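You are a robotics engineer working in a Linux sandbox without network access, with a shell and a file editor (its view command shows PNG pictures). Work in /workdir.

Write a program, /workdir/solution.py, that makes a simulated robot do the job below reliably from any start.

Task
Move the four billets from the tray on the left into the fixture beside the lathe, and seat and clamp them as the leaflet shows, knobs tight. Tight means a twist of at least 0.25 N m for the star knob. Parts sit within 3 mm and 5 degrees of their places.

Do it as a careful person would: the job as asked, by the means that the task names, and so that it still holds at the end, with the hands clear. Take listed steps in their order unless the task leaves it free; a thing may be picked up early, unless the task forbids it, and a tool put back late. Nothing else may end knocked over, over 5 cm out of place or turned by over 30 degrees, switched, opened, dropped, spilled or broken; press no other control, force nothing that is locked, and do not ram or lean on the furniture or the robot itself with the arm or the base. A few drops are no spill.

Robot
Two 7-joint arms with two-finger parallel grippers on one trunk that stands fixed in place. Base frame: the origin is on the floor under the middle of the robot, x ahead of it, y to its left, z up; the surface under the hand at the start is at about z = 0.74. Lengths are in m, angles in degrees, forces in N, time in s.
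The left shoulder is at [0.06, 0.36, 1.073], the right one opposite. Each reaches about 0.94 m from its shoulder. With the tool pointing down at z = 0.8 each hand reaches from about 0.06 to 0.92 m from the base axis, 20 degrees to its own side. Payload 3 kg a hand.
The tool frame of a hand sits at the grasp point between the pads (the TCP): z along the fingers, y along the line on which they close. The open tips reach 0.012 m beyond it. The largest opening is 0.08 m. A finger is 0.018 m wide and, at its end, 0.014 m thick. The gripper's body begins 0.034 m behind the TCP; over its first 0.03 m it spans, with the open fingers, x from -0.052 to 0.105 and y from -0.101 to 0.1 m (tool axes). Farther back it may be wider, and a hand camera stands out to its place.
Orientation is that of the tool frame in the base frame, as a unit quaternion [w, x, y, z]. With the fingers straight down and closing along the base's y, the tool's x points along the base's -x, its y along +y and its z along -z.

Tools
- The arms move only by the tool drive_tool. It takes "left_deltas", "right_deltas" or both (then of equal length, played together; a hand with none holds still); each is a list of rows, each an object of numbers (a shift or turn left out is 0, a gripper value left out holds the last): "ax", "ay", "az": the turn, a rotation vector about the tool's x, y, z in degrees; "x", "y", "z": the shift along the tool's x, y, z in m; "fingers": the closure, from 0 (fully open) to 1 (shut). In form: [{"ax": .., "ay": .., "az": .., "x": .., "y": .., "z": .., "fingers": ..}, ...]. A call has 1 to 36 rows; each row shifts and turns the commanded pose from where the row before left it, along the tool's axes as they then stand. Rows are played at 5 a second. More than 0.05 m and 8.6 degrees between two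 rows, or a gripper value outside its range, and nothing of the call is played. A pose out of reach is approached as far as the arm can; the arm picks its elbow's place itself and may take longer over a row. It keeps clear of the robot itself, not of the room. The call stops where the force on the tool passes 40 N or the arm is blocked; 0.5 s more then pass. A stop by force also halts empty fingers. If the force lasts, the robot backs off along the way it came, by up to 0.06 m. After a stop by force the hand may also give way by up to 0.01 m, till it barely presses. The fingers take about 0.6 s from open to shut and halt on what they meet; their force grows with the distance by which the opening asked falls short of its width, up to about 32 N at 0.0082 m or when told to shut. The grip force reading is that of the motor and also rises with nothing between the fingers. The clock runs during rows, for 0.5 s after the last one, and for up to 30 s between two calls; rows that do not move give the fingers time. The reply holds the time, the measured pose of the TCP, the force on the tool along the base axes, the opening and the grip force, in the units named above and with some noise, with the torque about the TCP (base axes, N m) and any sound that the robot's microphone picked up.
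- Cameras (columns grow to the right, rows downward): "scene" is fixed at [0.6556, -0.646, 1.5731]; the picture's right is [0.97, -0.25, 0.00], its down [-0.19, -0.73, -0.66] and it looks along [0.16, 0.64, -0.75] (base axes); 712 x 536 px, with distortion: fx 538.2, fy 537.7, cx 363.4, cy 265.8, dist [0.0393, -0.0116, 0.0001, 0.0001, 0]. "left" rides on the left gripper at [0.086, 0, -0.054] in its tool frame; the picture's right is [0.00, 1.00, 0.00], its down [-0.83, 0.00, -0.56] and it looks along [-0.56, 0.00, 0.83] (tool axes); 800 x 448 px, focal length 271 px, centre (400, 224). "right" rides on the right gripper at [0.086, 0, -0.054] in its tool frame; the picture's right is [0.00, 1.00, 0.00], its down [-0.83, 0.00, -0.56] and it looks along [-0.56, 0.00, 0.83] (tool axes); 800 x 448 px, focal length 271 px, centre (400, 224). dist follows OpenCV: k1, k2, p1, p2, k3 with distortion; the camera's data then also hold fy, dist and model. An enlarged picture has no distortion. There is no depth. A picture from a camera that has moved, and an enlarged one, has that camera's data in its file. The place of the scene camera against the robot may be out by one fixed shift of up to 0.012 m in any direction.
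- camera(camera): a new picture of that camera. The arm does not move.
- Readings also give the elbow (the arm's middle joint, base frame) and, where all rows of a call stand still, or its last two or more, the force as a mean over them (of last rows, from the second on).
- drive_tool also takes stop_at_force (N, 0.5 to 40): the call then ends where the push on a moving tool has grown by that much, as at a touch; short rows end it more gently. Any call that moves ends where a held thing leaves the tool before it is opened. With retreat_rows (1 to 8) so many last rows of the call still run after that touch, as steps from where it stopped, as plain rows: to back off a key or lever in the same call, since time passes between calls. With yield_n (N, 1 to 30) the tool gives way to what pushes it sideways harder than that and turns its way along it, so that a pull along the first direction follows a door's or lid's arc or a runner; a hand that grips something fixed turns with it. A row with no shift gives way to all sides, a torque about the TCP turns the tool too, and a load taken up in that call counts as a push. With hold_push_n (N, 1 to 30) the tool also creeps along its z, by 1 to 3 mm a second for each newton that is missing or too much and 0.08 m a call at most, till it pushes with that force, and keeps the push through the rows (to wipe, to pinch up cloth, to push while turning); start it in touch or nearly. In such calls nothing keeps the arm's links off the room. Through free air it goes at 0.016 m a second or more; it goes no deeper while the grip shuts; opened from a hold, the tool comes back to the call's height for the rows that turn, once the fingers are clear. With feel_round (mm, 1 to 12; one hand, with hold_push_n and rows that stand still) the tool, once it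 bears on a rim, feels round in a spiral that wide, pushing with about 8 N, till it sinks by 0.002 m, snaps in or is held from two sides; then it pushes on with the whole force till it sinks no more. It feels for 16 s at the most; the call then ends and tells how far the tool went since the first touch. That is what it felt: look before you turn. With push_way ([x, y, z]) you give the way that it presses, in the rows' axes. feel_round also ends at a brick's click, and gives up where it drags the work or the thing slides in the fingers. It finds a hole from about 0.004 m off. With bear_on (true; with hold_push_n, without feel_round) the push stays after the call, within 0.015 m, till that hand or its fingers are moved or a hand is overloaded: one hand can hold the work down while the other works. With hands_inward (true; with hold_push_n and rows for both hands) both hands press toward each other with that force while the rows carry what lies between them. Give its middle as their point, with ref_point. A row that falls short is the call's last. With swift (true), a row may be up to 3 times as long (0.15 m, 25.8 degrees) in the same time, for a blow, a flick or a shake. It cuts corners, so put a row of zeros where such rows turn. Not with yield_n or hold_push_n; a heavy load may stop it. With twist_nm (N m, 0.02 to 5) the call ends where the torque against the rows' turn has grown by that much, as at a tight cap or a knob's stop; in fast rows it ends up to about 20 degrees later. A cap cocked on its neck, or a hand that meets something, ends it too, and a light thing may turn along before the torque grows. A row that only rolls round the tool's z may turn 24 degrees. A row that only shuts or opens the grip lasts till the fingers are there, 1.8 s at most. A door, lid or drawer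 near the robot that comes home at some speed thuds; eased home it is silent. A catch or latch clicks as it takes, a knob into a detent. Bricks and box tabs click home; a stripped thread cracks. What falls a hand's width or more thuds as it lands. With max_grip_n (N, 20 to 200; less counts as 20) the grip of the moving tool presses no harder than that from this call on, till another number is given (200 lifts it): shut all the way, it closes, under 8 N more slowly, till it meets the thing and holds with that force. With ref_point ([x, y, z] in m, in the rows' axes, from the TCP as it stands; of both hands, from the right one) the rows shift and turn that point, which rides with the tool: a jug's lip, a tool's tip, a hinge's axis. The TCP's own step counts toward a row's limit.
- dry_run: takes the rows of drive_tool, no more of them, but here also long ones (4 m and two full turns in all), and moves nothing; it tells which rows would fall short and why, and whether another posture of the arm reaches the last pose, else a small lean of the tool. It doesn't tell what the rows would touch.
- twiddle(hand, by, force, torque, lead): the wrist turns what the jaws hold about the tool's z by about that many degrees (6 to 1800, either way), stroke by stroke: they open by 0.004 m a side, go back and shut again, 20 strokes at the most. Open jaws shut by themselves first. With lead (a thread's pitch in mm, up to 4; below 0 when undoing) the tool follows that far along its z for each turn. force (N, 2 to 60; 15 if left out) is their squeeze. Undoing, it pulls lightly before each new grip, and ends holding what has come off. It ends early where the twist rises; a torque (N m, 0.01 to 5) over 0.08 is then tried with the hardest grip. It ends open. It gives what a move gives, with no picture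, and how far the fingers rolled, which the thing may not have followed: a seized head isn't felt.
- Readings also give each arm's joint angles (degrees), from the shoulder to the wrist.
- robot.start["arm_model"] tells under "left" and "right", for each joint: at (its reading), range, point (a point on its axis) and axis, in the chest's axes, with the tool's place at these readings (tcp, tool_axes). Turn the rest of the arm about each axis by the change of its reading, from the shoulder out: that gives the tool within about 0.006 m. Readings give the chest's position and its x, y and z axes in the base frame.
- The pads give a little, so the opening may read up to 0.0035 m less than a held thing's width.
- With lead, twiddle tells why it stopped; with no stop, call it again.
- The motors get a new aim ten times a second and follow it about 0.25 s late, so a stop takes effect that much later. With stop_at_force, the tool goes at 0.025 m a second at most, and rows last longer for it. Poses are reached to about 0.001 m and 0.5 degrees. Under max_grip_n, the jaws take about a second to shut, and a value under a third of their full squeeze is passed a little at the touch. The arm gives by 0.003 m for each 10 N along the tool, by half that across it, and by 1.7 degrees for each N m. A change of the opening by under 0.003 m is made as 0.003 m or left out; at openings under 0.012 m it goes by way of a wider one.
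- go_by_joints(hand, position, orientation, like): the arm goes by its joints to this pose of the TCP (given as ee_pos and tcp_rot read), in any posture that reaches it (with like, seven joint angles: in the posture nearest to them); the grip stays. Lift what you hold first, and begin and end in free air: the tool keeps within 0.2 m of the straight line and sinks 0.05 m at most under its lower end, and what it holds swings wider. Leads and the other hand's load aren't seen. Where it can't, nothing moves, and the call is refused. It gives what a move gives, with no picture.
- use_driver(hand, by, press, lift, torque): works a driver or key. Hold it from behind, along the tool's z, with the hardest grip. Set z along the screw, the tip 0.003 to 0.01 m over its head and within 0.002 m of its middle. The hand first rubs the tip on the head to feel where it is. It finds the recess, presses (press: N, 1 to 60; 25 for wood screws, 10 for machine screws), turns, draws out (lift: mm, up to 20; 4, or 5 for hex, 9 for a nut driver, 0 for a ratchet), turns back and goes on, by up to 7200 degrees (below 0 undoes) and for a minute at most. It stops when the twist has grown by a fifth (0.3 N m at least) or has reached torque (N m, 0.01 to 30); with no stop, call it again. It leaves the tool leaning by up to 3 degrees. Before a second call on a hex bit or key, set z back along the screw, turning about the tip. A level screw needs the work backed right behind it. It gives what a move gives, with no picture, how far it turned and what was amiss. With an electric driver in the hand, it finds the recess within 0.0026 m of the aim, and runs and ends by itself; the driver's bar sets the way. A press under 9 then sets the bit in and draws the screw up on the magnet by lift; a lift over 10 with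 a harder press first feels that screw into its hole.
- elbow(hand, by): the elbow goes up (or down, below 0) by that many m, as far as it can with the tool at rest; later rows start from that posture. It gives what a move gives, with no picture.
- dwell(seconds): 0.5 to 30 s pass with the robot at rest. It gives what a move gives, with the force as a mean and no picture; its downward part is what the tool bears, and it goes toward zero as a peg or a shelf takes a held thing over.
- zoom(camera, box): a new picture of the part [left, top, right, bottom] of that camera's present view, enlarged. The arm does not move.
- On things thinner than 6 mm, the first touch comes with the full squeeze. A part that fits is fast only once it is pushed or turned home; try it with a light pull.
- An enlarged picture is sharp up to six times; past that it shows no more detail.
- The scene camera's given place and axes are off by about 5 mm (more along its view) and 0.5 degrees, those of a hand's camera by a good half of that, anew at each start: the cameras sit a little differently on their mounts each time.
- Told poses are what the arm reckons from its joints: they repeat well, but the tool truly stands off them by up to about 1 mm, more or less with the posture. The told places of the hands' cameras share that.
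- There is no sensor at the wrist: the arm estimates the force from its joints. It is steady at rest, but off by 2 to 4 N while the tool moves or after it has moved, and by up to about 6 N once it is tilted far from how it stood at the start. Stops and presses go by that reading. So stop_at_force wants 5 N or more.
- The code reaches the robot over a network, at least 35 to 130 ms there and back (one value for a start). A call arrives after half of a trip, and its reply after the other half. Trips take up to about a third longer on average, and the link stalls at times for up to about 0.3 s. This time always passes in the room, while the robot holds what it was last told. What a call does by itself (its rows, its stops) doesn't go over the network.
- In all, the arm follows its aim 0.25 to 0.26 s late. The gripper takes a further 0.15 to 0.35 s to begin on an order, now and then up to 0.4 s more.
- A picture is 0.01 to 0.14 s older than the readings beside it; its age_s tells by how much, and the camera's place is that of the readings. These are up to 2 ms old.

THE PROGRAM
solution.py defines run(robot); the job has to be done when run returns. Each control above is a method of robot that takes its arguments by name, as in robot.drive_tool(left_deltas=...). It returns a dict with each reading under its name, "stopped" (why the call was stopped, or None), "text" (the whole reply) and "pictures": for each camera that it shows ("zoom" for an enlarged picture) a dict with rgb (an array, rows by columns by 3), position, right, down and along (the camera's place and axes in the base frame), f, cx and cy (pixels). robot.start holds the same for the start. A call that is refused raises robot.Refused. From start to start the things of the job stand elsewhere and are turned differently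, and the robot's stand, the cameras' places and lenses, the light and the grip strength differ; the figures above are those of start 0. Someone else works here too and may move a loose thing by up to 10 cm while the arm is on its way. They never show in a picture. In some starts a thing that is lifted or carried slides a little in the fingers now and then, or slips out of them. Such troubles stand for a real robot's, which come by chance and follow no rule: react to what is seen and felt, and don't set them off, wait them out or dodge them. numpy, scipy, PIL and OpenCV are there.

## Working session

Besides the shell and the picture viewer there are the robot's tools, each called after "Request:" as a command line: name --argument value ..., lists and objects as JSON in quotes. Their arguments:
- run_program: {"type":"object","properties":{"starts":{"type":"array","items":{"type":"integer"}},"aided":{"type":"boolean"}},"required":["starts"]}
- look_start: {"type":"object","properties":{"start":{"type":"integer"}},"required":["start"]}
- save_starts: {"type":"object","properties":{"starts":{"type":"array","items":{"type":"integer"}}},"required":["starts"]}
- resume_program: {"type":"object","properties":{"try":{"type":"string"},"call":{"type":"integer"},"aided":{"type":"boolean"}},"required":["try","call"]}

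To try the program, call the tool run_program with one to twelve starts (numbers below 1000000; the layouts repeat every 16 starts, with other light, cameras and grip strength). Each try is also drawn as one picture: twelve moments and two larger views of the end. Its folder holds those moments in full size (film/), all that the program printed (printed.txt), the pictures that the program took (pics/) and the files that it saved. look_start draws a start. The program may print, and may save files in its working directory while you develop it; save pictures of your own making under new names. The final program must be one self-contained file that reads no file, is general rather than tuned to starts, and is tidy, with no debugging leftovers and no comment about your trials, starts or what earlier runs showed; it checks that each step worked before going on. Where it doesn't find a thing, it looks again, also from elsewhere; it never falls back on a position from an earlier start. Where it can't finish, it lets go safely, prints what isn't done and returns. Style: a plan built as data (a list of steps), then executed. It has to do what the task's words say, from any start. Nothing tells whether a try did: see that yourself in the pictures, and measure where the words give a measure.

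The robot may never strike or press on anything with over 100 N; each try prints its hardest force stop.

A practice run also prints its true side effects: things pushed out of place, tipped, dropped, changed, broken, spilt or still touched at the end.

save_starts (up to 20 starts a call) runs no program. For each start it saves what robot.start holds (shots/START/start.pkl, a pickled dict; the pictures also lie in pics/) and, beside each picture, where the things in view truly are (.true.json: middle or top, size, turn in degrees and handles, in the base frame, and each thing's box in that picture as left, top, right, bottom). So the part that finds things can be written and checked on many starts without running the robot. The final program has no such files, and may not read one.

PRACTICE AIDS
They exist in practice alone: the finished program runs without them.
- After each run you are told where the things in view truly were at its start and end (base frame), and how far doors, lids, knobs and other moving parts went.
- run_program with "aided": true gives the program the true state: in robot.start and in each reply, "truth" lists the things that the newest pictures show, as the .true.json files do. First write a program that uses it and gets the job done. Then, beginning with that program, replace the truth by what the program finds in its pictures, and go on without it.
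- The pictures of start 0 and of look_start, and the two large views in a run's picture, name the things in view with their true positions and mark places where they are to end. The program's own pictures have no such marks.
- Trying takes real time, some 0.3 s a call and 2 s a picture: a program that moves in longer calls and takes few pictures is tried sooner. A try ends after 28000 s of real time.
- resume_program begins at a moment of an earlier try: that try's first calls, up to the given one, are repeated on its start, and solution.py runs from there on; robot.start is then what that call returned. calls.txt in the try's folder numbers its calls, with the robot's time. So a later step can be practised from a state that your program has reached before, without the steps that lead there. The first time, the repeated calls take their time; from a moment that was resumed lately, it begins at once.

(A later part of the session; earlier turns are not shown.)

```bash
cd /workdir && cat src/a_core.py src/b_shapes.py src/c_plan.py
```

```text
import itertools
from dataclasses import dataclass

import cv2
import numpy as np
from scipy.optimize import least_squares
from scipy.spatial.transform import Rotation


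class Trouble(Exception):
    """An attempt did not work; the scene has to be looked at again."""


# ---------------------------------------------------------------- poses

UP = np.array([0.0, 0.0, 1.0])


def frame(position=(0, 0, 0), heading=0.0, tilt=0.0, roll=0.0):
    """A pose as a 4 x 4 matrix. A positive tilt swings the frame's underside ahead."""
    pose = np.eye(4)
    pose[:3, :3] = Rotation.from_euler("ZYX", [heading, -tilt, roll], degrees=True).as_matrix()
    pose[:3, 3] = position
    return pose


def angles(pose):
    """Heading, tilt and roll of a pose."""
    return np.degrees(np.arctan2(pose[[1, 2, 2], [0, 0, 1]], [pose[0, 0], np.hypot(*pose[:2, 0]), pose[2, 2]]))


def moved(pose, shift=(0, 0, 0), turn=(0, 0, 0)):
    """A pose after a shift and a turn (a rotation vector in degrees) about its own origin."""
    result = pose.copy()
    result[:3, :3] = Rotation.from_rotvec(turn, degrees=True).as_matrix() @ pose[:3, :3]
    result[:3, 3] += shift
    return result


def raised(pose, by):
    return moved(pose, by * UP)


def apply(pose, points):
    return np.asarray(points) @ pose[:3, :3].T + pose[:3, 3]


def inverse(pose):
    return np.linalg.inv(pose)


def unit(vectors):
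    return vectors / np.linalg.norm(vectors, axis=-1, keepdims=True)


def distance(a, b):
    return float(np.linalg.norm(a[:3, 3] - b[:3, 3]))


def lean(pose):
    """Degrees by which a pose is off upright."""
    return float(np.degrees(np.arccos(np.clip(pose[2, 2], -1, 1))))


def bearing(vector):
    return float(np.degrees(np.arctan2(vector[1], vector[0])))


def wrapped(angle, period=360.0):
    return (angle + period / 2) % period - period / 2


def steps(reach, step):
    """Values from minus to plus a reach."""
    return np.arange(-round(reach / step), round(reach / step) + 1) * step


def grid(xs, ys, zs=(0.0,)):
    return np.array(list(itertools.product(xs, ys, zs)))


def first(pair):
    return pair[0]


# ---------------------------------------------------------------- solids
# A convex solid is given by how far it reaches along each of these directions.

FACETS = unit(np.array([way for way in itertools.product((-1, 0, 1), repeat=3) if any(way)]))


def hull(points):
    return (points @ FACETS.T).max(-2)


def gaps(solids, pose, points):
    """Distance of each point from the nearest of the solids, which stand at a pose."""
    reach = apply(inverse(pose), points) @ FACETS.T
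    return (reach[:, None] - solids).max(2).min(1)


def hidden(solids, pose, eye, points):
    """Which points the solids, standing at a pose, hide from an eye."""
    reach = apply(inverse(pose), np.vstack([eye, points])) @ FACETS.T
    way = reach[0] - reach[1:] + 1e-12
    cut = (solids[:, None] - reach[1:]) / way
    return (np.where(way < 0, cut, 0).max(2) < np.where(way > 0, cut, 1).min(2)).any(0)


# ---------------------------------------------------------------- shapes

def ring(radius, count=36):
    turn = np.arange(count) * 2 * np.pi / count
    return np.c_[np.cos(turn), np.sin(turn), np.zeros(count)] * np.reshape(radius, (-1, 1))


def polygon(corners, spacing):
    """An outline through corners (x, y) that are listed anticlockwise."""
    corners = np.c_[corners, np.zeros(len(corners))]
    return np.vstack([np.linspace(a, b, int(np.linalg.norm(b - a) / spacing) + 1, endpoint=False)
                      for a, b in zip(corners, np.roll(corners, -1, 0))])


def slab(length, width, corner, spacing):
    """The outline of a rectangle with its corners cut off."""
    x, y = length / 2, width / 2
    half = np.array([(x - corner, -y), (x, corner - y), (x, y - corner), (x - corner, y)])
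    return polygon(np.vstack([half, -half]), spacing)


class Tier:
    """An outline (or a mere axis), swept along a profile of (outset, height) corners in mm from the top down."""

    def __init__(self, profile, outline=None, at=(0, 0, 0), solid=True):
        self.axis = np.array(at) if outline is None else None
        outline = (ring(1e-6) if outline is None else outline) + at
        ahead = np.roll(outline, -1, 0)
        along, middle = unit(ahead - outline), (ahead + outline) / 2
        outward = np.cross(along, UP)
        profile = np.array(profile) / 1000
        rims = [middle + outset * outward + height * UP for outset, height in profile]
        faces = [unit(out * UP - rise * outward) for out, rise in np.diff(profile, axis=0)]
        self.creases = np.vstack([np.stack([rim, along, above, below], 1)
                                  for rim, above, below in zip(rims[1:], faces, faces[1:])])
        widest = profile[profile[:, 0] == profile[:, 0].max()]
        self.barrel = (widest[0, 0], widest[0, 1], widest[-1, 1]) if solid and self.axis is not None else None
        self.solid = hull(np.vstack(rims)) if solid else None
        self.skin = np.vstack([np.stack([a + (b - a) * (k + 0.5) / count, face], 1)[::2]
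                               for a, b, face in zip(rims, rims[1:], faces)
                               for count in [int(np.linalg.norm(b[0] - a[0]) / 0.008) + 1] for k in range(count)])

    def edges(self, eye):
        """Points and directions of the creases and outlines that are turned toward an eye."""
        points, along, above, below = self.creases.transpose(1, 0, 2)
        facing = np.maximum(((eye - points) * above).sum(1), ((eye - points) * below).sum(1)) > 0
        points, along = points[facing], along[facing]
        if self.barrel:
            radius, top, bottom = self.barrel
            toward = (eye - self.axis) * [1, 1, 0]
            near = radius / np.linalg.norm(toward)
            if near < 1:
                heights = np.arange(top - 0.001, bottom, -0.003)
                sides = [self.axis + radius * (near * unit(toward) + side * np.cross(UP, unit(toward)))
                         for side in np.sqrt(1 - near ** 2) * np.array([1, -1])]
                lines = np.array([side + height * UP for side in sides for height in heights])
                points, along = np.vstack([points, lines]), np.vstack([along, np.tile(UP, (len(lines), 1))])
        return points, along


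class Shape:
    """A rigid thing made of tiers; its origin is the middle of its top face."""

    def __init__(self, *tiers):
        self.tiers = tiers
        self.solids = np.array([tier.solid for tier in tiers if tier.solid is not None])
        self.skin, self.normals = np.vstack([tier.skin for tier in tiers if tier.solid is not None]).transpose(1, 0, 2)

    def edges(self, pose, eye):
        """Points and directions, in the shape's own frame, of the edges that an eye can see."""
        eye = apply(inverse(pose), eye)
        found = []
        for tier in self.tiers:
            points, along = tier.edges(eye)
            cores = [other.solid - (0.003 if other is tier else 0.0003) for other in self.tiers if other.solid is not None]
            seen = ~hidden(np.array(cores), np.eye(4), eye, points)
            found.append(np.stack([points[seen], along[seen]]))
        return np.concatenate(found, 1)


def hole(radius, at=(0, 0, 0)):
    return Tier([(radius, -1), (radius, 0), (radius + 1, 0)], at=at, solid=False)


def bush(bore):
    return Shape(Tier([(bore, -5), (bore, -1.5), (bore + 1.5, 0), (25, 0), (26, -1), (26, -10), (22, -10)]),
                 Tier([(22, -10), (22, -27), (21, -28), (bore, -28), (bore, -23)]))


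def billet(radius, length):
    end = [(7, -5), (7, -1), (8, 0), (radius - 1, 0), (radius, -1)]
    return Shape(Tier(end + [(outset, -length - height) for outset, height in reversed(end)]))


def strap():
    return Shape(Tier([(-11, 0), (0, 0), (0, -14), (-11, -14)], slab(0.128, 0.024, 0.004, 0.004)),
                 Tier([(4.4, -5), (4.4, -1), (5.4, 0), (7, 0)], solid=False),
                 *[Tier([(6, -14), (6, -21), (0, -21)], at=(x, 0, 0)) for x in (-0.048, 0.048)])


def knob():
    star = ring(0.0185 + 0.0015 * np.sin(np.arange(48) * np.pi / 4), 48)
    return Shape(Tier([(-12, 0), (0, 0), (0, -15), (-6, -15)], star), hole(4.4),
                 Tier([(11, -15), (11, -27), (4.4, -27), (4.4, -22)]))


POCKETS = {"far left": (0.048, 0.05), "near left": (-0.048, 0.05),
           "far right": (0.048, -0.05), "near right": (-0.048, -0.05)}
STUDS = {"left": (0.0, 0.05, 0.083), "right": (0.0, -0.05, 0.0705)}
PLATE = (0.180, 0.210, 0.030)
ARROW = np.array([(-0.086, -0.012), (-0.066, 0.0), (-0.086, 0.012)])
FIXTURE = Shape(
    Tier([(-80, 0), (0, 0), (0, -30)], slab(*PLATE[:2], 0.008, 0.005)),
    Tier([(-1, 0), (0, 0), (1, 0)], polygon(ARROW, 0.002), solid=False),
    *[Tier([(22.3, -5), (22.3, -1), (23.3, 0), (25, 0)], at=(*at, 0), solid=False) for at in POCKETS.values()],
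    *[hole(6.5, at) for at in grid((-0.022, 0.022), (-0.092, 0.092))],
    *[Tier([(0, 0), (4, 0), (4, -1000 * at[2])], at=at) for at in STUDS.values()])


# ---------------------------------------------------------------- the parts and the plan

@dataclass(eq=False)
class Part:
    name: str
    shape: Shape
    colour: tuple  # ranges of hue, saturation and value
    width: float  # between the jaws
    depth: float  # of the grasp point under the top face
    period: int  # degrees of turn after which it looks the same; 0 if it is round
    spacing: int  # degrees between the ways in which the jaws can take it
    travel: float  # from first meeting its place to being seated
    drop: float  # it is let go this far above its seat
    push: float  # the most force that it is put in with
    stand: float  # how far above the bench it is laid out
    falls: tuple  # tilts and rolls in which it may lie after a fall


BLACK = ((-180, 180), (0.0, 1.0), (0.0, 0.34))
BRONZE = ((18, 41), (0.45, 1.0), (0.15, 3.0))
BRASS = ((35, 75), (0.43, 1.0), (0.15, 3.0))
RED = ((-20, 16), (0.4, 1.0), (0.25, 3.0))
PALE = ((-180, 180), (0.0, 0.22), (0.32, 3.0))
WOOD = np.array([0.50, 0.445, 0.335])

BUSH = dict(width=0.052, depth=-0.002, period=0, spacing=15, travel=0.018, drop=0.004, push=22, stand=0.0,
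            falls=((78, 0), (180, 0)))
BILLET = dict(depth=0.008, period=0, spacing=15, travel=0.029, drop=0.001, push=22, stand=0.002, falls=((90, 0),))
BLACK_BUSH = Part("black seat bush", bush(18.3), BLACK, **BUSH)
BRONZE_BUSH = Part("bronze seat bush", bush(15.3), BRONZE, **BUSH)
LONG_BILLET = Part("long aluminium billet", billet(18, 75), PALE, width=0.036, **BILLET)
SHORT_BILLET = Part("short brass billet", billet(15, 62), BRASS, width=0.030, **BILLET)
STRAP = Part("strap clamp", strap(), BLACK, width=0.024, depth=0.005, period=180, spacing=180, travel=0.027,
             drop=0.001, push=18, stand=0.009, falls=((0, 0), (0, 49), (0, 90), (0, 180)))
KNOB = Part("star knob", knob(), RED, width=0.038, depth=0.006, period=60, spacing=30, travel=0.0055,
            drop=0.0, push=10, stand=0.0, falls=((90, 0), (180, 0)))
PARTS = (KNOB, BRONZE_BUSH, BLACK_BUSH, SHORT_BILLET, LONG_BILLET, STRAP)


@dataclass
class Step:
    action: str
    part: Part
    place: str
    height: float  # of the part's top face above the fixture's plate, once the step is done

    def __str__(self):
        return f"{self.action} the {self.place} {self.part.name}"

    def seat(self, fixture):
        return fixture @ frame((*{**POCKETS, **STUDS}[self.place][:2], self.height))


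PLAN = [
    Step("seat", BLACK_BUSH, "far left", 0.010),
    Step("seat", BLACK_BUSH, "near left", 0.010),
    Step("seat", BRONZE_BUSH, "far right", 0.010),
    Step("seat", BRONZE_BUSH, "near right", 0.010),
    Step("seat", LONG_BILLET, "far left", 0.056),
    Step("seat", LONG_BILLET, "near left", 0.056),
    Step("seat", SHORT_BILLET, "far right", 0.043),
    Step("seat", SHORT_BILLET, "near right", 0.043),
    Step("seat", STRAP, "left", 0.0705),
    Step("seat", STRAP, "right", 0.0575),
    Step("seat", KNOB, "left", 0.1045),
    Step("tighten", KNOB, "left", 0.0975),
    Step("seat", KNOB, "right", 0.092),
    Step("tighten", KNOB, "right", 0.0845),
]
THREAD_PITCH = 1.25
TWISTS = (0.45, 0.38, 0.32)  # N m; the lesser ones are for jaws that slip
```

```bash
cd /workdir && cat src/d_vision.py src/e_arm.py
```

```text
# ---------------------------------------------------------------- seeing

FAINT = 0.25  # the least slope of the root of brightness, per pixel, that counts as an edge
LIKELY = 0.56  # the least likeness at which a thing counts as seen


class Picture:
    """A hand camera's picture. Screens are (solids, pose) pairs that may hide what is looked for."""

    def __init__(self, shot, mount, balance, screen):
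        self.told = frame(shot["position"])
        axes = np.transpose([shot["right"], shot["down"], shot["along"]])
        self.told[:3, :3] = Rotation.from_matrix(axes).as_matrix()
        self.mount, self.balance, self.screen = mount, balance, screen
        self.focal, self.centre = shot["f"], np.array([shot["cx"], shot["cy"]]) - 0.5
        self.rgb = cv2.GaussianBlur(np.float32(shot["rgb"]), (0, 0), 0.8)
        across, down = (cv2.Scharr(np.sqrt(self.rgb + 4), -1, k, 1 - k, scale=1 / 32) for k in (1, 0))
        moments = np.stack([across ** 2 - down ** 2, 2 * across * down, across ** 2 + down ** 2], 2).sum(3)
        moments = cv2.GaussianBlur(moments, (0, 0), 1.0)
        self.grain = moments[..., :2] / (moments[..., 2:] + FAINT ** 2)

    @property
    def eye(self):
        return (self.told @ self.mount)[:3, 3]

    def project(self, points):
        local = apply(inverse(self.told @ self.mount), points)
        return self.centre + self.focal * local[..., :2] / np.maximum(local[..., 2:], 1e-3)

    def shows(self, points, screens):
        pixels = self.project(points)
        seen = ((pixels > 2) & (pixels < np.array(self.rgb.shape[1::-1]) - 3)).all(1)
        for solids, pose in [self.screen, *screens]:
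            seen[seen] = ~hidden(solids + 0.0015, pose, self.eye, points[seen])
        return seen

    @staticmethod
    def sample(image, pixels):
        shaped = np.float32(pixels).reshape(-1, pixels.shape[-2], 2)
        return cv2.remap(image, shaped, None, cv2.INTER_LINEAR).reshape(*pixels.shape[:-1], -1)

    def colours(self, points):
        return self.sample(self.rgb, self.project(points)) * self.balance

    def has(self, colour, points):
        """At which points the picture has a colour."""
        hsv = cv2.cvtColor(np.float32([self.colours(points)]), cv2.COLOR_RGB2HSV)[0]
        hsv[:, 0] = wrapped(hsv[:, 0])
        low, high = np.transpose(colour)
        return ((hsv >= low) & (hsv <= high)).all(1)

    def edges(self, shape, pose, screens):
        """The shape's edge points that should show, their normals in the picture, and the share that shows."""
        points, along = shape.edges(pose, self.eye)
        seen = self.shows(apply(pose, points), screens)
        points, along = points[seen], along[seen]
        run = self.project(apply(pose, points + 1e-4 * along)) - self.project(apply(pose, points))
        return points, unit(run[:, ::-1] * [1, -1]), seen.mean()

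    def likeness(self, shape, pose, screens, shifts=np.zeros((1, 3))):
        """For each shift of the pose, how well the picture's edges run along the shape's; None if out of view."""
        points, normals, share = self.edges(shape, pose, screens)
        if share < 0.3:
            return None
        doubled = np.c_[normals[:, 0] ** 2 - normals[:, 1] ** 2, 2 * normals.prod(1)]
        grain = self.sample(self.grain, self.project(apply(pose, points) + shifts[:, None]))
        return np.maximum((grain * doubled).sum(2), 0).mean(1)

    def match(self, shape, pose, screens, window):
        """Pairs the shape's edge points with the picture's edges within a window (m) of them."""
        points, normals, _ = self.edges(shape, pose, screens)
        if not len(points):
            return points, normals, normals
        scale = self.focal / np.linalg.norm(pose[:3, 3] - self.eye)
        span = max(window * scale, 1.5)
        offsets = steps(span + 1, 0.5)
        pixels = self.project(apply(pose, points))
        tones = self.sample(self.rgb, pixels[:, None] + offsets[:, None] * normals[:, None])
        tones /= 2 * np.sqrt(tones.mean(1, keepdims=True) + 4)
        slope = np.linalg.norm(tones[:, 2:] - tones[:, :-2], axis=2)
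        before, peak, after, offsets = slope[:, :-2], slope[:, 1:-1], slope[:, 2:], offsets[2:-2]
        merit = peak / (peak + 3 * FAINT) * np.exp(-(offsets / span) ** 2)
        merit *= (peak > before) & (peak >= after) & (peak > FAINT)
        rows = np.flatnonzero(merit.max(1) > 0)
        best = (rows, merit[rows].argmax(1))
        offset = offsets[best[1]] + (before[best] - after[best]) / (before[best] + after[best] - 2 * peak[best]) / 4
        return points[rows], pixels[rows] + offset[:, None] * normals[rows], normals[rows] / scale


def likeness(pictures, shape, pose, screens):
    """How like the shape the pictures that show its pose are, from 0 to 1; None if none does."""
    scores = [score[0] for picture in pictures if (score := picture.likeness(shape, pose, screens)) is not None]
    return float(np.mean(scores)) if scores else None


def fit(pictures, shape, pose, screens, spread, windows=(0.002, 0.0012, 0.0008, 0.0005)):
    """The pose at which a shape fits the pictures best. The spread tells how far its shift (m) and its
    turn (degrees) may be off; with six more values the mount of the pictures' camera is corrected too."""
    mount = pictures[0].mount

    def suppose(values):
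        change = values * spread
        for picture in pictures if len(spread) > 6 else ():
            picture.mount = mount @ moved(np.eye(4), change[6:9], change[9:])
        return moved(pose, change[:3], change[3:6])

    def misses(values):
        guess = suppose(values)
        return np.concatenate([values] + [((picture.project(apply(guess, points)) - pixels) * normals).sum(1) / 0.0005
                                          for picture, (points, pixels, normals) in zip(pictures, matches)])

    values = np.zeros(len(spread))
    for window in windows:
        matches = [picture.match(shape, suppose(values), screens, window) for picture in pictures]
        values = least_squares(misses, values, loss="cauchy", f_scale=window / 0.0015, max_nfev=6).x
    return suppose(values)


def locate(pictures, shape, poses, shifts, screens, spread, tries=3):
    """Tries every shift of every pose and fits the most promising; gives the best likeness and its pose."""
    guesses = [(scores.max(), moved(pose, shifts[scores.argmax()])) for picture in pictures for pose in poses
               if (scores := picture.likeness(shape, pose, screens, shifts)) is not None]
    best = (0.0, None)
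    for score, pose in sorted(guesses, key=first, reverse=True)[:tries]:
        if score > 0.6 * LIKELY:
            pose = fit(pictures, shape, pose, screens, spread)
            best = max(best, (likeness(pictures, shape, pose, screens) or 0.0, pose), key=first)
    return best


def find_fixture(picture, height):
    """Tries the fixture's shape round each small red patch that may be its arrow; None if it fits nowhere."""
    xs, ys = picture.eye[0] + steps(0.5, 0.003), picture.eye[1] + steps(0.5, 0.003)
    cells = grid(xs, ys, [height]).reshape(len(xs), len(ys), 3)
    red = np.uint8([picture.has(RED, row) for row in cells])
    _, _, sizes, middles = cv2.connectedComponentsWithStats(red)
    arrow = frame((*ARROW.mean(0), 0))
    poses = [frame(cells[round(row), round(column)], heading) @ inverse(arrow)
             for size, (column, row) in zip(sizes[1:, 4], middles[1:]) if 8 < size < 60 for heading in range(0, 360, 3)]
    score, pose = locate([picture], FIXTURE, poses, grid(*[steps(0.004, 0.002)] * 2), [], [0.01, 0.01, 0.01, 0, 0, 3])
    return pose if score > LIKELY else None


# ---------------------------------------------------------------- arms
# Hand poses use the tool frame turned over: z runs up the wrist and the camera looks toward x.

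FLIP = np.diag([-1.0, 1.0, -1.0, 1.0])
OPENING = 0.08
CAMERA, SIGHT = np.array([-0.086, 0, 0.054]), np.array([0.56, 0, -0.83])
BETWEEN_JAWS = [200, 224, 600, 448]
WRIST_BACK, WRIST_ASIDE, WRIST_RADIUS, ARM_LENGTH = 0.207, 0.088, 0.06, 0.7193


class Hand:
    """The room that a hand takes up at an opening."""

    BODY = [  # x, y and z ranges
        ((-0.0185, 0.0185), (-0.103, 0.103), (0.035, 0.115)),
        ((-0.032, 0.032), (-0.032, 0.032), (0.094, 0.115)),  # flange
        ((-0.060, 0.060), (-0.085, 0.085), (0.112, 0.200)),  # last link
        ((0.018, 0.053), (-0.017, 0.017), (0.046, 0.084)),  # box opposite the camera
        ((-0.060, -0.030), (-0.007, 0.007), (0.079, 0.102)),  # camera stalk
        ((-0.090, -0.060), (-0.007, 0.007), (0.068, 0.092)),
        ((-0.112, -0.075), (-0.014, 0.014), (0.049, 0.085)),  # camera
    ]
    FINGER = [  # y counts outward from the pad's face
        ((-0.0095, 0.0095), (0.000, 0.015), (-0.0108, 0.009)),
        ((-0.0105, 0.0105), (0.004, 0.022), (0.009, 0.018)),
        ((-0.0110, 0.0110), (0.008, 0.027), (0.018, 0.036)),
    ]

    def __init__(self, opening):
        fingers = [(xs, side * (opening / 2 + np.array(ys)), zs) for xs, ys, zs in self.FINGER for side in (1, -1)]
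        corners = np.array([grid(*box) for box in fingers + self.BODY])
        self.solids, self.skin = hull(corners), np.vstack(corners)
        self.in_view = self.solids[:len(fingers) + 1]


class Arm:
    """Moves one arm through absolute hand poses and takes its camera's pictures."""

    def __init__(self, robot, name):
        self.robot, self.name, self.reading = robot, name, robot.start
        self.side = 1 if name == "left" else -1
        model = robot.start["arm_model"][name]
        self.shoulder = np.add(robot.start["chest position"], model["point"][1])
        self.middle = self.side * np.mean(model["range"][6])
        self.rest = frame(self.shoulder + (0.42, 0.08 * self.side, -0.03))
        self.pose = self.measured()
        self.mount, self.balance = np.eye(4), np.full(3, 1 / 255)
        self.fixture = None  # as this arm reckons it
        self.load = None  # the thing in the jaws and its pose in the hand

    def read(self, what):
        return self.reading[f"{self.name}_{what}"]

    def measured(self):
        pose = frame(self.read("ee_pos"))
        pose[:3, :3] = Rotation.from_quat(np.roll(self.read("tcp_rot"), -1)).as_matrix()
        return pose @ FLIP

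    def picture(self, shot):
        return Picture(shot, self.mount, self.balance, (Hand(self.read("grip_width")).in_view, self.measured()))

    def look(self, box=None):
        reply = self.robot.zoom(camera=self.name, box=box) if box else self.robot.camera(camera=self.name)
        return self.picture(reply["pictures"]["zoom" if box else self.name])

    def wrist(self, pose):
        """Where the wrist is when the arm reaches for a pose as directly as it can."""
        up = pose[:3, 2]
        behind = pose[:3, 3] + WRIST_BACK * up
        aside = behind - self.shoulder
        return behind - WRIST_ASIDE * unit(aside - (aside @ up) * up)

    def slack(self, pose):
        """The reach that is left at a pose."""
        return ARM_LENGTH - np.linalg.norm(self.wrist(pose) - self.shoulder)

    def twist(self, pose):
        """Degrees between the last joint at a pose and the middle of its range."""
        return wrapped(bearing(pose[:3, 0]) - bearing(pose[:3, 3] - self.shoulder) - self.middle)

    def drawn_in(self, pose, by):
        return moved(pose, by * unit((self.shoulder - pose[:3, 3]) * [1, 1, 0]))

    def viewpoint(self, target, away, swing, tilt):
        """A pose from which the camera looks at a target, as far as the arm reaches."""
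        pose = frame((0, 0, 0), bearing(target - self.shoulder) + swing * self.side, tilt)
        pose[:3, 3] = target - apply(pose, CAMERA + away * SIGHT)
        while self.slack(pose) < 0.03:
            pose = self.drawn_in(pose, 0.01)
        return pose

    def line(self, start, goal, shift, turn=8.0):
        """Poses from start to goal, so far apart at most, turning the way that the wrist allows."""
        before, after = angles(start), angles(goal)
        swing = self.twist(goal) - self.twist(start)
        after[0] = before[0] + swing + wrapped(after[0] - before[0] - swing)
        way = goal[:3, 3] - start[:3, 3]
        count = int(np.ceil(max(np.linalg.norm(way) / shift, np.linalg.norm(after - before) / turn, 1e-6)))
        return [frame(start[:3, 3] + way * share, *(before + (after - before) * share))
                for share in np.arange(1, count + 1) / count]

    def drive(self, rows, **options):
        self.reading = self.robot.drive_tool(**{f"{self.name}_deltas": rows}, **options)
        return self.reading["stopped"]

    def follow(self, poses, **options):
        """Plays the poses; tells why the arm stopped short, if it did."""
        for begin in range(0, len(poses), 36):
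            batch, rows = poses[begin:begin + 36], []
            for before, after in zip([self.pose] + batch, batch):
                step = FLIP @ inverse(before) @ after @ FLIP
                turn = Rotation.from_matrix(step[:3, :3]).as_rotvec(degrees=True)
                rows.append(dict(zip(("x", "y", "z", "ax", "ay", "az"), map(float, [*step[:3, 3], *turn]))))
            stopped = self.drive(rows, **options)
            self.pose = self.measured() if stopped else batch[-1]
            if stopped:
                return stopped
        return None

    def travel(self, corners, speed):
        """Goes through free air from corner to corner, easing off at each."""
        poses, before = [], self.pose
        for corner in corners:
            if not np.allclose(before, corner, atol=1e-5):
                leg = self.line(before, corner, speed / 5)
                poses += leg[:-1] + self.line(([before] + leg)[-2], corner, speed / 10, 4.0) + [corner]
                before = corner
        stopped = self.follow(poses)
        if stopped or distance(self.pose, self.measured()) > 0.008:
            self.pose = self.measured()
            raise Trouble(f"the {self.name} arm did not get there: {stopped or 'it fell short'}")

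    def settle(self, goal):
        """Takes up a nearby pose as exactly as the arm can."""
        for _ in range(3):
            self.travel([goal], 0.03)
            miss = inverse(self.pose) @ self.measured()
            turn = Rotation.from_matrix(miss[:3, :3]).as_rotvec(degrees=True)
            if np.linalg.norm(miss[:3, 3]) < 0.0005 and np.linalg.norm(turn) < 0.35:
                return
            self.pose = self.pose @ moved(np.eye(4), 0.7 * miss[:3, 3], 0.7 * turn)

    def feel(self, goal, force):
        """Goes slowly toward a pose until it meets this force; gives the way that is left."""
        self.follow(self.line(self.pose, goal, 0.004), stop_at_force=force)
        return distance(self.measured(), goal)

    def set_fingers(self, opening):
        self.drive([{"fingers": float(np.clip(1 - opening / OPENING, 0, 1))}] * 2)
        return self.read("grip_width")

    def twiddle(self, degrees, twist):
        """Turns a knob down its thread; tells whether it met the twist."""
        self.reading = self.robot.twiddle(hand=self.name, by=degrees, force=60, torque=twist, lead=THREAD_PITCH)
        self.pose = self.measured()
        return "torque asked" in (self.reading["stopped"] or "")
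```

```bash
cd /workdir && cat src/f_bench.py src/g_moves.py
```

```text
# ---------------------------------------------------------------- the bench

CELL, TILE = 0.006, 0.04
LOW_CLUTTER = 0.02  # the height of tray rims and the like
BOARD_SLOPE, BOARD_HEIGHT = 2.8, 0.27  # of the standing leaflet


@dataclass(eq=False)
class Thing:
    part: Part
    pose: np.ndarray
    seated: bool = False

    @property
    def skin(self):
        return apply(self.pose, self.part.shape.skin)


def spins(part, step):
    """Turns about its own axis that make a part look different."""
    return [frame(heading=heading) for heading in np.arange(-part.period / 2, part.period / 2, step)] or [np.eye(4)]


def looseness(part, pose, level):
    """How far the fit of a part may stray from a pose."""
    tip = 0 if level and lean(pose) < 0.5 else 6
    return [0.005, 0.005, 0.003, tip, tip, 6 if part.period or tip else 0]


class Bench:
    """What is known of the bench: the fixture, the parts, and where the top is bare."""

    def __init__(self, fixture):
        self.fixture, self.things = fixture, []
        self.level = fixture[2, 3] - PLATE[2]
        xs, ys = fixture[0, 3] + steps(0.3, CELL), fixture[1, 3] + steps(0.6, CELL)
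        self.cells = grid(xs, ys, [self.level]).reshape(len(xs), len(ys), 3)
        self.seen, self.bare, self.pale = np.zeros((3, len(xs), len(ys)), bool)
        self.clutter = self.boards = np.zeros((0, 3))

    def others(self, thing):
        return [other for other in self.things if other is not thing]

    def screens(self, but=None):
        return [(FIXTURE.solids, self.fixture)] + [(thing.part.shape.solids, thing.pose) for thing in self.others(but)]

    def obstacles(self, but=None):
        return np.vstack([apply(self.fixture, FIXTURE.skin), self.boards] + [thing.skin for thing in self.others(but)])

    def missing(self, part):
        needed = sum(step.action == "seat" and step.part is part for step in PLAN)
        return needed - sum(thing.part is part for thing in self.things)

    def resting(self, part, spot, heading=0.0, tilt=0.0, roll=0.0):
        """The pose of a part that lies on the bench, or on the fixture, with its middle over a spot."""
        pose = frame((0, 0, 0), heading, tilt, roll)
        skin = apply(pose, part.shape.skin)
        on_plate = (np.abs(apply(inverse(self.fixture), spot)[:2]) < np.array(PLATE[:2]) / 2).all()
        middle = (skin.min(0) + skin.max(0)) / 2
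        return moved(pose, (*(spot - middle)[:2], self.level + on_plate * PLATE[2] - skin[:, 2].min()))

    def coloured(self, pictures, part, pose):
        """Whether the upward faces of a part at a pose have its colour in any of the pictures."""
        faces = apply(pose, part.shape.skin[part.shape.normals @ pose[2, :3] > 0.6])
        seen = [(picture, faces[picture.shows(faces, self.screens())]) for picture in pictures]
        return any(len(points) > 5 and picture.has(part.colour, points).mean() > 0.4 for picture, points in seen)

    def search(self, pictures, part, postures, stand):
        """Adds the missing parts of a kind that the pictures show in one of these postures."""
        shifts = grid(*[steps(TILE / 2, 0.002)] * 2)
        probes = grid(*[steps(TILE / 2, 0.005)] * 2, [stand - part.shape.skin[:, 2].min() / 2])
        found = []
        for spot in self.fixture[:3, 3] + grid(steps(0.24, TILE), steps(0.56, TILE)):
            poses = [raised(self.resting(part, spot, 0, *posture), stand) for posture in postures]
            views = []
            for picture, pose in itertools.product(pictures, poses):
                points = probes * [1, 1, 0] + (*spot[:2], apply(pose, part.shape.skin)[:, 2].max())
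                points = points[picture.has(part.colour, points)]
                if picture not in views and len(points) > 2 and picture.shows(points, self.screens()).sum() > 2:
                    views.append(picture)
            if views:
                poses = [raised(self.resting(part, spot, heading, *posture), stand) for posture in postures
                         for heading in (range(0, part.period or 1, 6) if sum(posture) % 180 == 0 else range(0, 360, 6))]
                score, pose = locate(views, part.shape, poses, shifts, self.screens(),
                                     looseness(part, poses[0], len(postures) == 1), tries=1)
                if score > LIKELY:
                    found.append((likeness(pictures, part.shape, pose, self.screens()), pose))
        for score, pose in sorted(found, key=first, reverse=True):
            core = apply(pose, part.shape.skin.mean(0, keepdims=True))
            alone = all(gaps(solids, at, core) > 0.004 for solids, at in self.screens()[1:])
            if self.missing(part) > 0 and score > LIKELY and alone and self.coloured(pictures, part, pose):
                self.things.append(Thing(part, pose))

    def take_stock(self, pictures, thorough):
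        """Drops the loose parts that the pictures don't bear out, and looks for those that are missing."""
        for thing in [thing for thing in self.things if not thing.seated]:
            score = likeness(pictures, thing.part.shape, thing.pose, self.screens(thing))
            if score is not None and score < 0.8 * LIKELY:
                self.things.remove(thing)
        for part in PARTS:
            if self.missing(part) > 0:
                self.search(pictures, part, [(0, 0)], part.stand)
        for part in PARTS:
            if self.missing(part) > 0 and thorough:
                self.search(pictures, part, part.falls, 0.0)

    def chart(self, pictures):
        """Marks where the pictures show bare wood, low clutter and standing boards."""
        cells = self.cells.reshape(-1, 3)
        seen, bare, pale = np.zeros((3, len(cells)), bool)
        for picture in pictures:
            shown, tone = picture.shows(cells, self.screens()), picture.colours(cells) / WOOD + 1e-3
            seen |= shown
            bare |= shown & (tone.max(1) < 1.22 * tone.min(1)) & (tone.min(1) > 0.4) & (tone.max(1) < 1.6)
            pale |= shown & picture.has(PALE, cells)
        for known, news in ((self.seen, seen), (self.bare, bare), (self.pale, pale)):
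            known.flat[seen] = news[seen]
        taken = cv2.morphologyEx(np.uint8(self.seen & ~self.bare), cv2.MORPH_OPEN, np.ones((2, 2)), anchor=(0, 0))
        self.clutter = self.cells[self.seen & ~self.bare & (cv2.dilate(taken, None) > 0)] + LOW_CLUTTER * UP
        board = cv2.morphologyEx(np.uint8(self.pale & ~self.bare), cv2.MORPH_OPEN, np.ones((3, 3)))
        board = cv2.morphologyEx(board, cv2.MORPH_CLOSE, np.ones((11, 11)))
        inset = CELL * cv2.distanceTransform(board, cv2.DIST_L2, 5)
        self.boards = (self.cells + np.minimum(BOARD_SLOPE * inset, BOARD_HEIGHT)[..., None] * UP)[inset > 0.015]

    def free_spots(self, arms, but):
        """A few bare spots with room round them that both arms reach."""
        cells = self.cells.reshape(-1, 3)
        room = CELL * cv2.distanceTransform(np.uint8(self.bare), cv2.DIST_L2, 5).ravel()
        for solids, pose in self.screens(but):
            room = np.minimum(room, gaps(solids, raised(pose, -0.01), cells))
        farthest = np.max([np.linalg.norm((cells - arm.shoulder)[:, :2], axis=1) for arm in arms], 0)
        merit = np.where(room > 0.04, 1 + np.minimum(room, 0.065) - 0.5 * np.maximum(farthest - 0.72, 0), 0)
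        spots = []
        while len(spots) < 4 and merit.max() > 0:
            spots.append(cells[merit.argmax()])
            merit[np.linalg.norm(cells - spots[-1], axis=1) < 0.08] = 0
        return spots

    def gap(self, shape, pose, points):
        """The room between a shape at a pose and the nearest of these points or the bench."""
        skin = apply(pose, shape.skin)
        near = points[((points > skin.min(0) - 0.03) & (points < skin.max(0) + 0.03)).all(1)]
        near = near[gaps(shape.solids.max(0, keepdims=True), pose, near) < 0.03]
        return gaps(shape.solids, pose, near).min(initial=skin[:, 2].min() - self.level)

    def arm_gap(self, arm, hand, pose, points):
        wrist = arm.wrist(pose)
        nearest = np.linalg.norm(points - wrist, axis=1).min(initial=wrist[2] - self.level)
        return min(self.gap(hand, pose, points), nearest - WRIST_RADIUS)

    def route(self, arm, goal):
        """Corners of the lowest way up, across and down to a goal that stays in reach and clear of everything."""
        thing, held = arm.load or (None, None)
        hand, points = Hand(arm.read("grip_width")), np.vstack([self.obstacles(thing), self.clutter])
        lowest = max(arm.pose[2, 3], goal[2, 3])
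        for height in lowest + np.arange(0, 0.25, 0.015):
            start, end = (raised(pose, height - pose[2, 3]) for pose in (arm.pose, goal))
            slack = max(min(arm.slack(start), arm.slack(end), 0.01) - 0.001, 0)
            for by in (0, 0.07, 0.14, 0.21):
                corners = [start, arm.drawn_in(start, by), arm.drawn_in(end, by), end]
                path = [start] + [pose for a, b in zip(corners, corners[1:]) for pose in arm.line(a, b, 0.015)]
                if (all(arm.slack(pose) > slack for pose in path)
                        and all(self.arm_gap(arm, hand, pose, points) > 0.015 for pose in path)
                        and not (thing and any(self.gap(thing.part.shape, pose @ held, points) < 0.015 for pose in path))):
                    return corners + [goal]
        raise Trouble(f"the {arm.name} arm has no free way")


# ---------------------------------------------------------------- choosing how to move a part

SPARE_TO_TAKE, SPARE_TO_LET_GO = 0.018, 0.008  # opening of the jaws beyond a part's width


@dataclass
class Move:
    merit: float
    arm: Arm
    thing: Thing
    held: np.ndarray  # the part's pose in the hand
    target: np.ndarray  # where the part is let go
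    final: bool = False


def comfort(arm, pose):
    """From 0 to 1: how easily an arm takes up a pose."""
    _, tilt, roll = angles(pose)
    if abs(roll) > 12 or not -62 < tilt < 46:
        return 0.0
    twist = abs(arm.twist(pose))
    ease = min(np.sqrt(max(arm.slack(pose), 0) / 0.04), (158 - twist) / 40, 1)
    return max(ease, 0) * (1 - abs(tilt) / 150 - twist / 1500)


def stance(bench, arm, part, pose, grip, hand, points):
    """The best way to have the hand on a part at a pose, among the turns that the part allows: merit and hand pose."""
    if part.spacing < 180 and 3 < lean(pose) < 177:
        pose = pose @ frame(heading=bearing(pose[2, :3]))
    options = [pose @ TURNS[heading] @ grip for heading in range(0, 360, part.spacing)]
    best = (0.0, None)
    for ease, option in sorted(((comfort(arm, option), option) for option in options), key=first, reverse=True):
        if ease <= best[0]:
            break
        room = np.clip((bench.arm_gap(arm, hand, option, points) - 0.0005) / 0.008, 0, 1)
        tidy = np.clip(0.5 + bench.gap(hand, option, bench.clutter) / 0.012, 0.1, 1) if room else 0
        best = max(best, (ease * room * tidy, option), key=first)
    return best


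TURNS = {heading: frame(heading=heading) for heading in range(0, 360, 15)}


def best_move(bench, arms, thing, targets, final=False):
    """The best move of a thing to a target, which is given for each arm; None if there is none."""
    part, best = thing.part, None
    wide, narrow = Hand(part.width + SPARE_TO_TAKE), Hand(part.width + SPARE_TO_LET_GO)
    without = bench.obstacles(thing)
    everything = np.vstack([without, thing.skin])
    tilts = (0, 1.5, -1.5) if final and part is KNOB else range(-60, 62, 2)
    for (arm, target), tilt in itertools.product(zip(arms, targets), sorted(tilts, key=abs)):
        grip = frame((0, 0, -part.depth), 0, tilt)
        bar = best.merit if best else 0.0
        take, pick = stance(bench, arm, part, thing.pose, grip, wide, everything)
        if take > bar:
            leave, put = stance(bench, arm, part, target, grip, narrow, without)
            if take * leave > bar:
                held = inverse(pick) @ thing.pose
                best = Move(take * leave, arm, thing, held, put @ held, final)
    return best


def next_move(bench, arms, things, step):
    """The move that brings one of these things to the step's place, or else a step nearer to it."""
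    seats = [raised(step.seat(arm.fixture), step.part.drop) for arm in arms]
    moves = [move for thing in things if (move := best_move(bench, arms, thing, seats, final=True))]
    if moves:
        return max(moves, key=lambda move: move.merit)
    relays = []
    for thing in things:
        for spot in bench.free_spots(arms, thing):
            move = best_move(bench, arms, thing, [bench.resting(thing.part, spot)] * 2)
            if move:
                laid_out, thing.pose = thing.pose, move.target
                then = best_move(bench, arms, thing, seats, final=True)
                thing.pose = laid_out
                relays += [(move.merit * then.merit, move)] if then else []
    if not relays:
        raise Trouble(f"no hand can bring a {step.part.name} to its place")
    return max(relays, key=first)[1]
```

```bash
cd /workdir && cat src/h_job.py; cat tmp/dev.py
```

```text
# ---------------------------------------------------------------- doing the job

TABLE_HEIGHT = 0.74
FIXTURE_VIEWS = [(0.24, 65, -5), (0.28, 0, 15), (0.26, 0, -20), (0.24, -60, -10), (0.24, -115, 0)]  # away, swing, tilt
SURVEY_VIEWS = [(0.36, 0, -15), (0.30, -50, -15), (0.32, 45, -10), (0.26, -10, 5), (0.30, -100, -20)]
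ATTEMPTS = 8


class Job:
    def __init__(self, robot):
        self.robot = robot
        self.arms = [Arm(robot, "right"), Arm(robot, "left")]
        self.bench = None
        self.views = itertools.cycle(SURVEY_VIEWS)
        self.focus = None  # where the part in work was last known to be

    # ---- getting about

    def go(self, arm, goal):
        for other in self.arms:
            if other is not arm and distance(other.pose, other.rest) > 0.01:
                self.go_alone(other, other.rest)
        self.go_alone(arm, goal)

    def go_alone(self, arm, goal):
        corners = self.bench.route(arm, goal) if self.bench else [arm.pose, goal, goal]
        arm.travel(corners[:1], 0.08)
        arm.travel(corners[1:-1], 0.16 if arm.load else 0.22)
        arm.travel(corners[-1:], 0.08)

    def view(self, arm, target, view):
        self.go(arm, arm.viewpoint(target, *view))
        return arm.look()

    def nearest_arm(self, spot):
        return min(self.arms, key=lambda arm: np.linalg.norm(arm.shoulder - spot))

    # ---- finding things

    def find_fixture(self):
        height = TABLE_HEIGHT + PLATE[2]
        at_start = (arm.picture(self.robot.start["pictures"][arm.name]) for arm in self.arms)
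        elsewhere = (self.view(arm, np.array([0.75, aside * arm.side, height]), view)
                     for view in SURVEY_VIEWS[:3] for arm in self.arms for aside in (0.1, 0.35))
        for picture in itertools.chain(at_start, elsewhere):
            fixture = find_fixture(picture, height)
            if fixture is not None:
                return fixture
        raise Trouble("the fixture is nowhere to be seen")

    def calibrate(self, arm, rough):
        """Finds the fixture exactly, together with the place and the colour cast of the arm's camera."""
        spread = [0.01, 0.01, 0.01, 0, 0, 3, 0.004, 0.004, 0.004, 1, 1, 1]
        for extra in (0.0, 0.04):
            pictures = [self.view(arm, rough[:3, 3], (away + extra, swing, tilt)) for away, swing, tilt in FIXTURE_VIEWS]
            shifts = grid(*[steps(0.016, 0.002)] * 2, steps(0.012, 0.004))
            _, fixture = locate(pictures, FIXTURE, [rough], shifts, [], spread[:6], tries=1)
            fixture = fit(pictures, FIXTURE, rough if fixture is None else fixture, [], spread,
                          (0.008, 0.005, 0.003, 0.002, 0.001, 0.001))
            if all((likeness([picture], FIXTURE, fixture, []) or 0) > LIKELY for picture in pictures):
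                around = apply(fixture, ring(0.17, 72) - PLATE[2] * UP)
                wood = np.vstack([picture.colours(around)[picture.shows(around, [(FIXTURE.solids, fixture)])]
                                  for picture in pictures])
                arm.fixture, arm.mount, arm.balance = fixture, pictures[0].mount, arm.balance * WOOD / np.median(wood, 0)
                for picture in pictures:
                    picture.balance = arm.balance
                return pictures
        raise Trouble(f"the {arm.name} camera's pictures of the fixture do not agree")

    def side_of(self, arm):
        return self.bench.fixture[:3, 3] + (0, 0.27 * arm.side, -0.01)

    def prepare(self):
        rough = self.find_fixture()
        close, wide = [], []
        for arm in self.arms:
            arm.set_fingers(OPENING)
            close += self.calibrate(arm, rough)
            self.bench = Bench(arm.fixture)
            wide += [self.view(arm, self.side_of(arm), view) for view in SURVEY_VIEWS[:2]]
        self.bench.take_stock(wide, thorough=False)
        self.bench.chart(close + wide)
        self.look_round([])

    def look_round(self, spots):
        """Looks at these spots, and then elsewhere for as long as any part is missing."""
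        elsewhere = [self.side_of(arm) for arm in self.arms] + [self.bench.fixture[:3, 3]]
        for count, spot in enumerate(spots + elsewhere):
            if count >= len(spots) and not any(self.bench.missing(part) for part in PARTS):
                return
            arm = self.nearest_arm(spot)
            pictures = [self.view(arm, spot, next(self.views)) for _ in range(2)]
            self.bench.take_stock(pictures, thorough=True)
            self.bench.chart(pictures)

    def check_on(self, arm, thing, level):
        """Measures a thing that lies near where it is thought to be."""
        part = thing.part
        poses = [thing.pose @ spin for spin in (spins(part, 15) if part is KNOB else [np.eye(4)])]
        shifts = grid(*[steps(0.008, 0.001)] * 2, [0] if level else (0, 0.003, 0.006, 0.009))
        score, pose = locate([arm.look()], part.shape, poses, shifts, self.bench.screens(thing),
                             looseness(part, thing.pose, level))
        if score < LIKELY:
            self.bench.things.remove(thing)
            raise Trouble(f"the {part.name} is not where it should be")
        thing.pose = pose

    def check_hold(self, arm):
        """Measures how the part sits in the jaws."""
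        thing, held = arm.load
        part, hand = thing.part, arm.measured()
        picture = arm.look(None if part is STRAP else BETWEEN_JAWS)
        poses = [hand @ frame(tilt=tilt) @ held @ spin for tilt in steps(9, 3)
                 for spin in (spins(part, 15) if part is KNOB else [np.eye(4)])]
        shifts = grid(steps(0.007, 0.0007), [0], steps(0.007, 0.0007)) @ hand[:3, :3].T
        score, pose = locate([picture], part.shape, poses, shifts, self.bench.screens(thing),
                             looseness(part, hand @ held, False))
        if score < LIKELY:
            raise Trouble(f"the {part.name} does not sit in the jaws as it should")
        spin = bearing((inverse(hand @ held) @ pose)[:3, 0]) if part.spacing < 180 else 0
        arm.load = thing, inverse(hand) @ pose @ frame(heading=-spin)

    # ---- moving parts

    def take(self, move):
        arm, thing, part = move.arm, move.thing, move.thing.part
        pick, planned = thing.pose @ inverse(move.held), thing.pose
        self.focus = planned[:3, 3]
        arm.set_fingers(part.width + SPARE_TO_TAKE)
        self.go(arm, raised(pick, 0.05))
        self.check_on(arm, thing, level=True)
        if distance(thing.pose, planned) > 0.004:
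            return False
        spin = bearing((inverse(planned) @ thing.pose)[:3, 0]) if part.spacing < 180 else 0
        pick = thing.pose @ frame(heading=-spin) @ inverse(move.held)
        arm.settle(raised(pick, 0.03))
        if arm.feel(pick, 10) > 0.003:
            raise Trouble(f"the hand met something on its way to the {part.name}")
        arm.settle(pick)
        if abs(arm.set_fingers(0) - part.width) > 0.004:
            raise Trouble(f"the jaws did not close on the {part.name}")
        arm.load = thing, move.held
        return True

    def lower(self, arm, target, travel, push):
        """Brings the held part over a target, lines it up and lowers it; tells whether it got all the way."""
        thing = arm.load[0]
        self.go(arm, raised(target, travel + 0.008) @ inverse(arm.load[1]))
        self.focus = target[:3, 3]
        for _ in range(3):
            arm.settle(raised(target, travel + 0.008) @ inverse(arm.load[1]))
            self.check_hold(arm)
            put = target @ inverse(arm.load[1])
            hand = Hand(thing.part.width + SPARE_TO_LET_GO)
            if not comfort(arm, put) or self.bench.arm_gap(arm, hand, put, self.bench.obstacles(thing)) < 0:
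                raise Trouble(f"the {thing.part.name} has slid too far in the jaws")
            arm.settle(raised(put, travel + 0.004))
            left = arm.feel(put, push)
            if arm.read("grasp_force") < 5:
                raise Trouble(f"the {thing.part.name} has slipped out")
            if left < 0.003:
                return
        raise Trouble(f"the {thing.part.name} does not go in")

    def let_go(self, arm, pose):
        thing = arm.load[0]
        arm.set_fingers(thing.part.width + SPARE_TO_LET_GO)
        thing.pose, arm.load = pose, None
        arm.travel([raised(arm.pose, 0.05)], 0.06)

    def is_at(self, arm, thing, seat):
        self.check_on(arm, thing, level=False)
        askew = wrapped(angles(thing.pose)[0] - angles(seat)[0], 180) if thing.part is STRAP else 0
        return distance(thing.pose, seat) < 0.0028 and lean(thing.pose) < 4 and abs(askew) < 4

    def seat(self, step):
        """Makes one move toward seating a part; tells whether it is seated."""
        loose = [thing for thing in self.bench.things if thing.part is step.part and not thing.seated]
        in_the_way = [thing for thing in loose if distance(thing.pose, step.seat(self.bench.fixture)) < 0.04]
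        if not loose:
            raise Trouble(f"no {step.part.name} is to be seen")
        move = next_move(self.bench, self.arms, in_the_way or loose, step)
        arm, part = move.arm, step.part
        if not self.take(move):
            return False
        self.lower(arm, move.target, part.travel - part.drop if move.final else 0.005, part.push if move.final else 8)
        self.let_go(arm, raised(move.target, -part.drop) if move.final else move.target)
        if move.final:
            move.thing.seated = self.is_at(arm, move.thing, step.seat(arm.fixture))
        return move.thing.seated

    def tighten(self, step):
        """Runs a knob down its stud until it meets the twist; tells whether it ends tight on its strap."""
        thing = min(self.bench.things, key=lambda thing: distance(thing.pose, step.seat(self.bench.fixture)))
        seats = [raised(step.seat(arm.fixture), thing.pose[2, 3] - step.seat(arm.fixture)[2, 3]) for arm in self.arms]
        hand, points = Hand(KNOB.width + SPARE_TO_TAKE), self.bench.obstacles(thing)
        _, grasp, arm = max(((*stance(self.bench, arm, KNOB, seat, frame((0, 0, -KNOB.depth), 0, tilt), hand, points), arm)
                             for arm, seat in zip(self.arms, seats) for tilt in (0, 1.5)), key=first)
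        seat = step.seat(arm.fixture)
        self.focus = seat[:3, 3]
        arm.set_fingers(KNOB.width + SPARE_TO_TAKE)
        self.go(arm, raised(grasp, 0.03))
        arm.settle(raised(grasp, 0.03))
        if arm.feel(grasp, 10) > 0.003:
            raise Trouble("the hand met something on its way to the star knob")
        arm.settle(grasp)
        turns = (thing.pose[2, 3] - seat[2, 3]) * 1000 / THREAD_PITCH
        tight = any(arm.twiddle(720, TWISTS[0]) for _ in range(int(turns / 2) + 2))
        tight = tight or any(arm.twiddle(120, twist) for twist in TWISTS[1:])
        arm.travel([raised(arm.pose, 0.05)], 0.06)
        thing.pose = seat
        return self.is_at(arm, thing, seat) and tight

    # ---- when things go wrong

    def free_hands(self):
        """Sets down what a hand still holds, and lifts the hands clear."""
        for arm in self.arms:
            if arm.load and arm.read("grasp_force") > 5:
                self.set_down(arm)
            if arm.load:
                self.bench.things.remove(arm.load[0])
                self.focus, arm.load = arm.pose[:3, 3] * [1, 1, 0] + self.bench.level * UP, None
            if distance(arm.pose, arm.rest) > 0.01:
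                arm.set_fingers(arm.read("grip_width") + SPARE_TO_LET_GO)
                self.go_alone(arm, arm.rest)

    def set_down(self, arm):
        thing, held = arm.load
        hand, points = Hand(thing.part.width + SPARE_TO_LET_GO), self.bench.obstacles(thing)
        options = [stance(self.bench, arm, thing.part, self.bench.resting(thing.part, spot), inverse(held), hand, points)
                   for spot in self.bench.free_spots([arm], thing)]
        merit, put = max(options, key=first, default=(0, None))
        if merit:
            self.go(arm, raised(put, 0.02))
            arm.feel(raised(put, -0.01), 7)
            self.let_go(arm, put @ held)
            self.focus = put[:3, 3]

    def carry_out(self, step):
        troubled = False
        for _ in range(ATTEMPTS):
            try:
                if troubled:
                    self.free_hands()
                    self.look_round([self.focus * [1, 1, 0] + self.bench.fixture[2, 3] * UP])
                    troubled = False
                if getattr(self, step.action)(step):
                    return
            except Trouble as trouble:
                print(f"{step}: {trouble}")
                troubled = True
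        raise Trouble(f"could not {step}")


def run(robot):
    job, to_do = Job(robot), list(PLAN)
    try:
        job.prepare()
        while to_do:
            job.carry_out(to_do[0])
            print(f"done: {to_do.pop(0)}")
    except (Trouble, robot.Refused) as trouble:
        print(f"Stopping: {trouble}")
        print("Not done: " + "; ".join(map(str, to_do)))
    for _ in range(3):
        try:
            job.free_hands()
            return
        except (Trouble, robot.Refused) as trouble:
            print(f"The hands are not clear yet: {trouble}")
import pickle,time,sys,glob
exec(''.join(open(f).read() for f in sorted(glob.glob('/workdir/src/?_*.py'))))
np.set_printoptions(suppress=True,linewidth=200,precision=2)
def pic(l,mount=np.eye(4),bal=np.full(3,1/255)): return Picture(l['pic'],mount,bal,(Hand(l['width']).in_view,l['pose']))
def draw(p,items,zoom=1,crop=None):
    im=(255*(p.rgb/255.)**0.6).astype(np.uint8)
    im=cv2.resize(im,None,fx=zoom,fy=zoom,interpolation=cv2.INTER_CUBIC)
    for shape,pose,screens in items:
        pts,_,_=p.edges(shape,pose,screens)
        for u,v in (p.project(apply(pose,pts))+.5)*zoom-.5: cv2.circle(im,(int(round(u)),int(round(v))),1 if zoom>1 else 0,(0,255,0),-1)
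    if crop:
        c=(p.project(apply(items[0][1],[0,0,-.012]))*zoom).astype(int); w,h=crop
        im=cv2.getRectSubPix(im,(w,h),(float(c[0]),float(c[1])))
    return im
def save(ims,cols,name='a'):
    while len(ims)%cols: ims.append(0*ims[0])
    cv2.imwrite(f'/workdir/tmp/{name}.png',np.vstack([np.hstack(ims[i:i+cols]) for i in range(0,len(ims),cols)])[:,:,::-1])
PN={p.name:p for p in PARTS}
def tpose(t): return frame((*t['centre'][:2],t['foot_top_z'][1]),t['yaw']+(-15 if 'knob' in t['name'] else 90))
class Fake:
    def __init__(s,st): s.start=st
```

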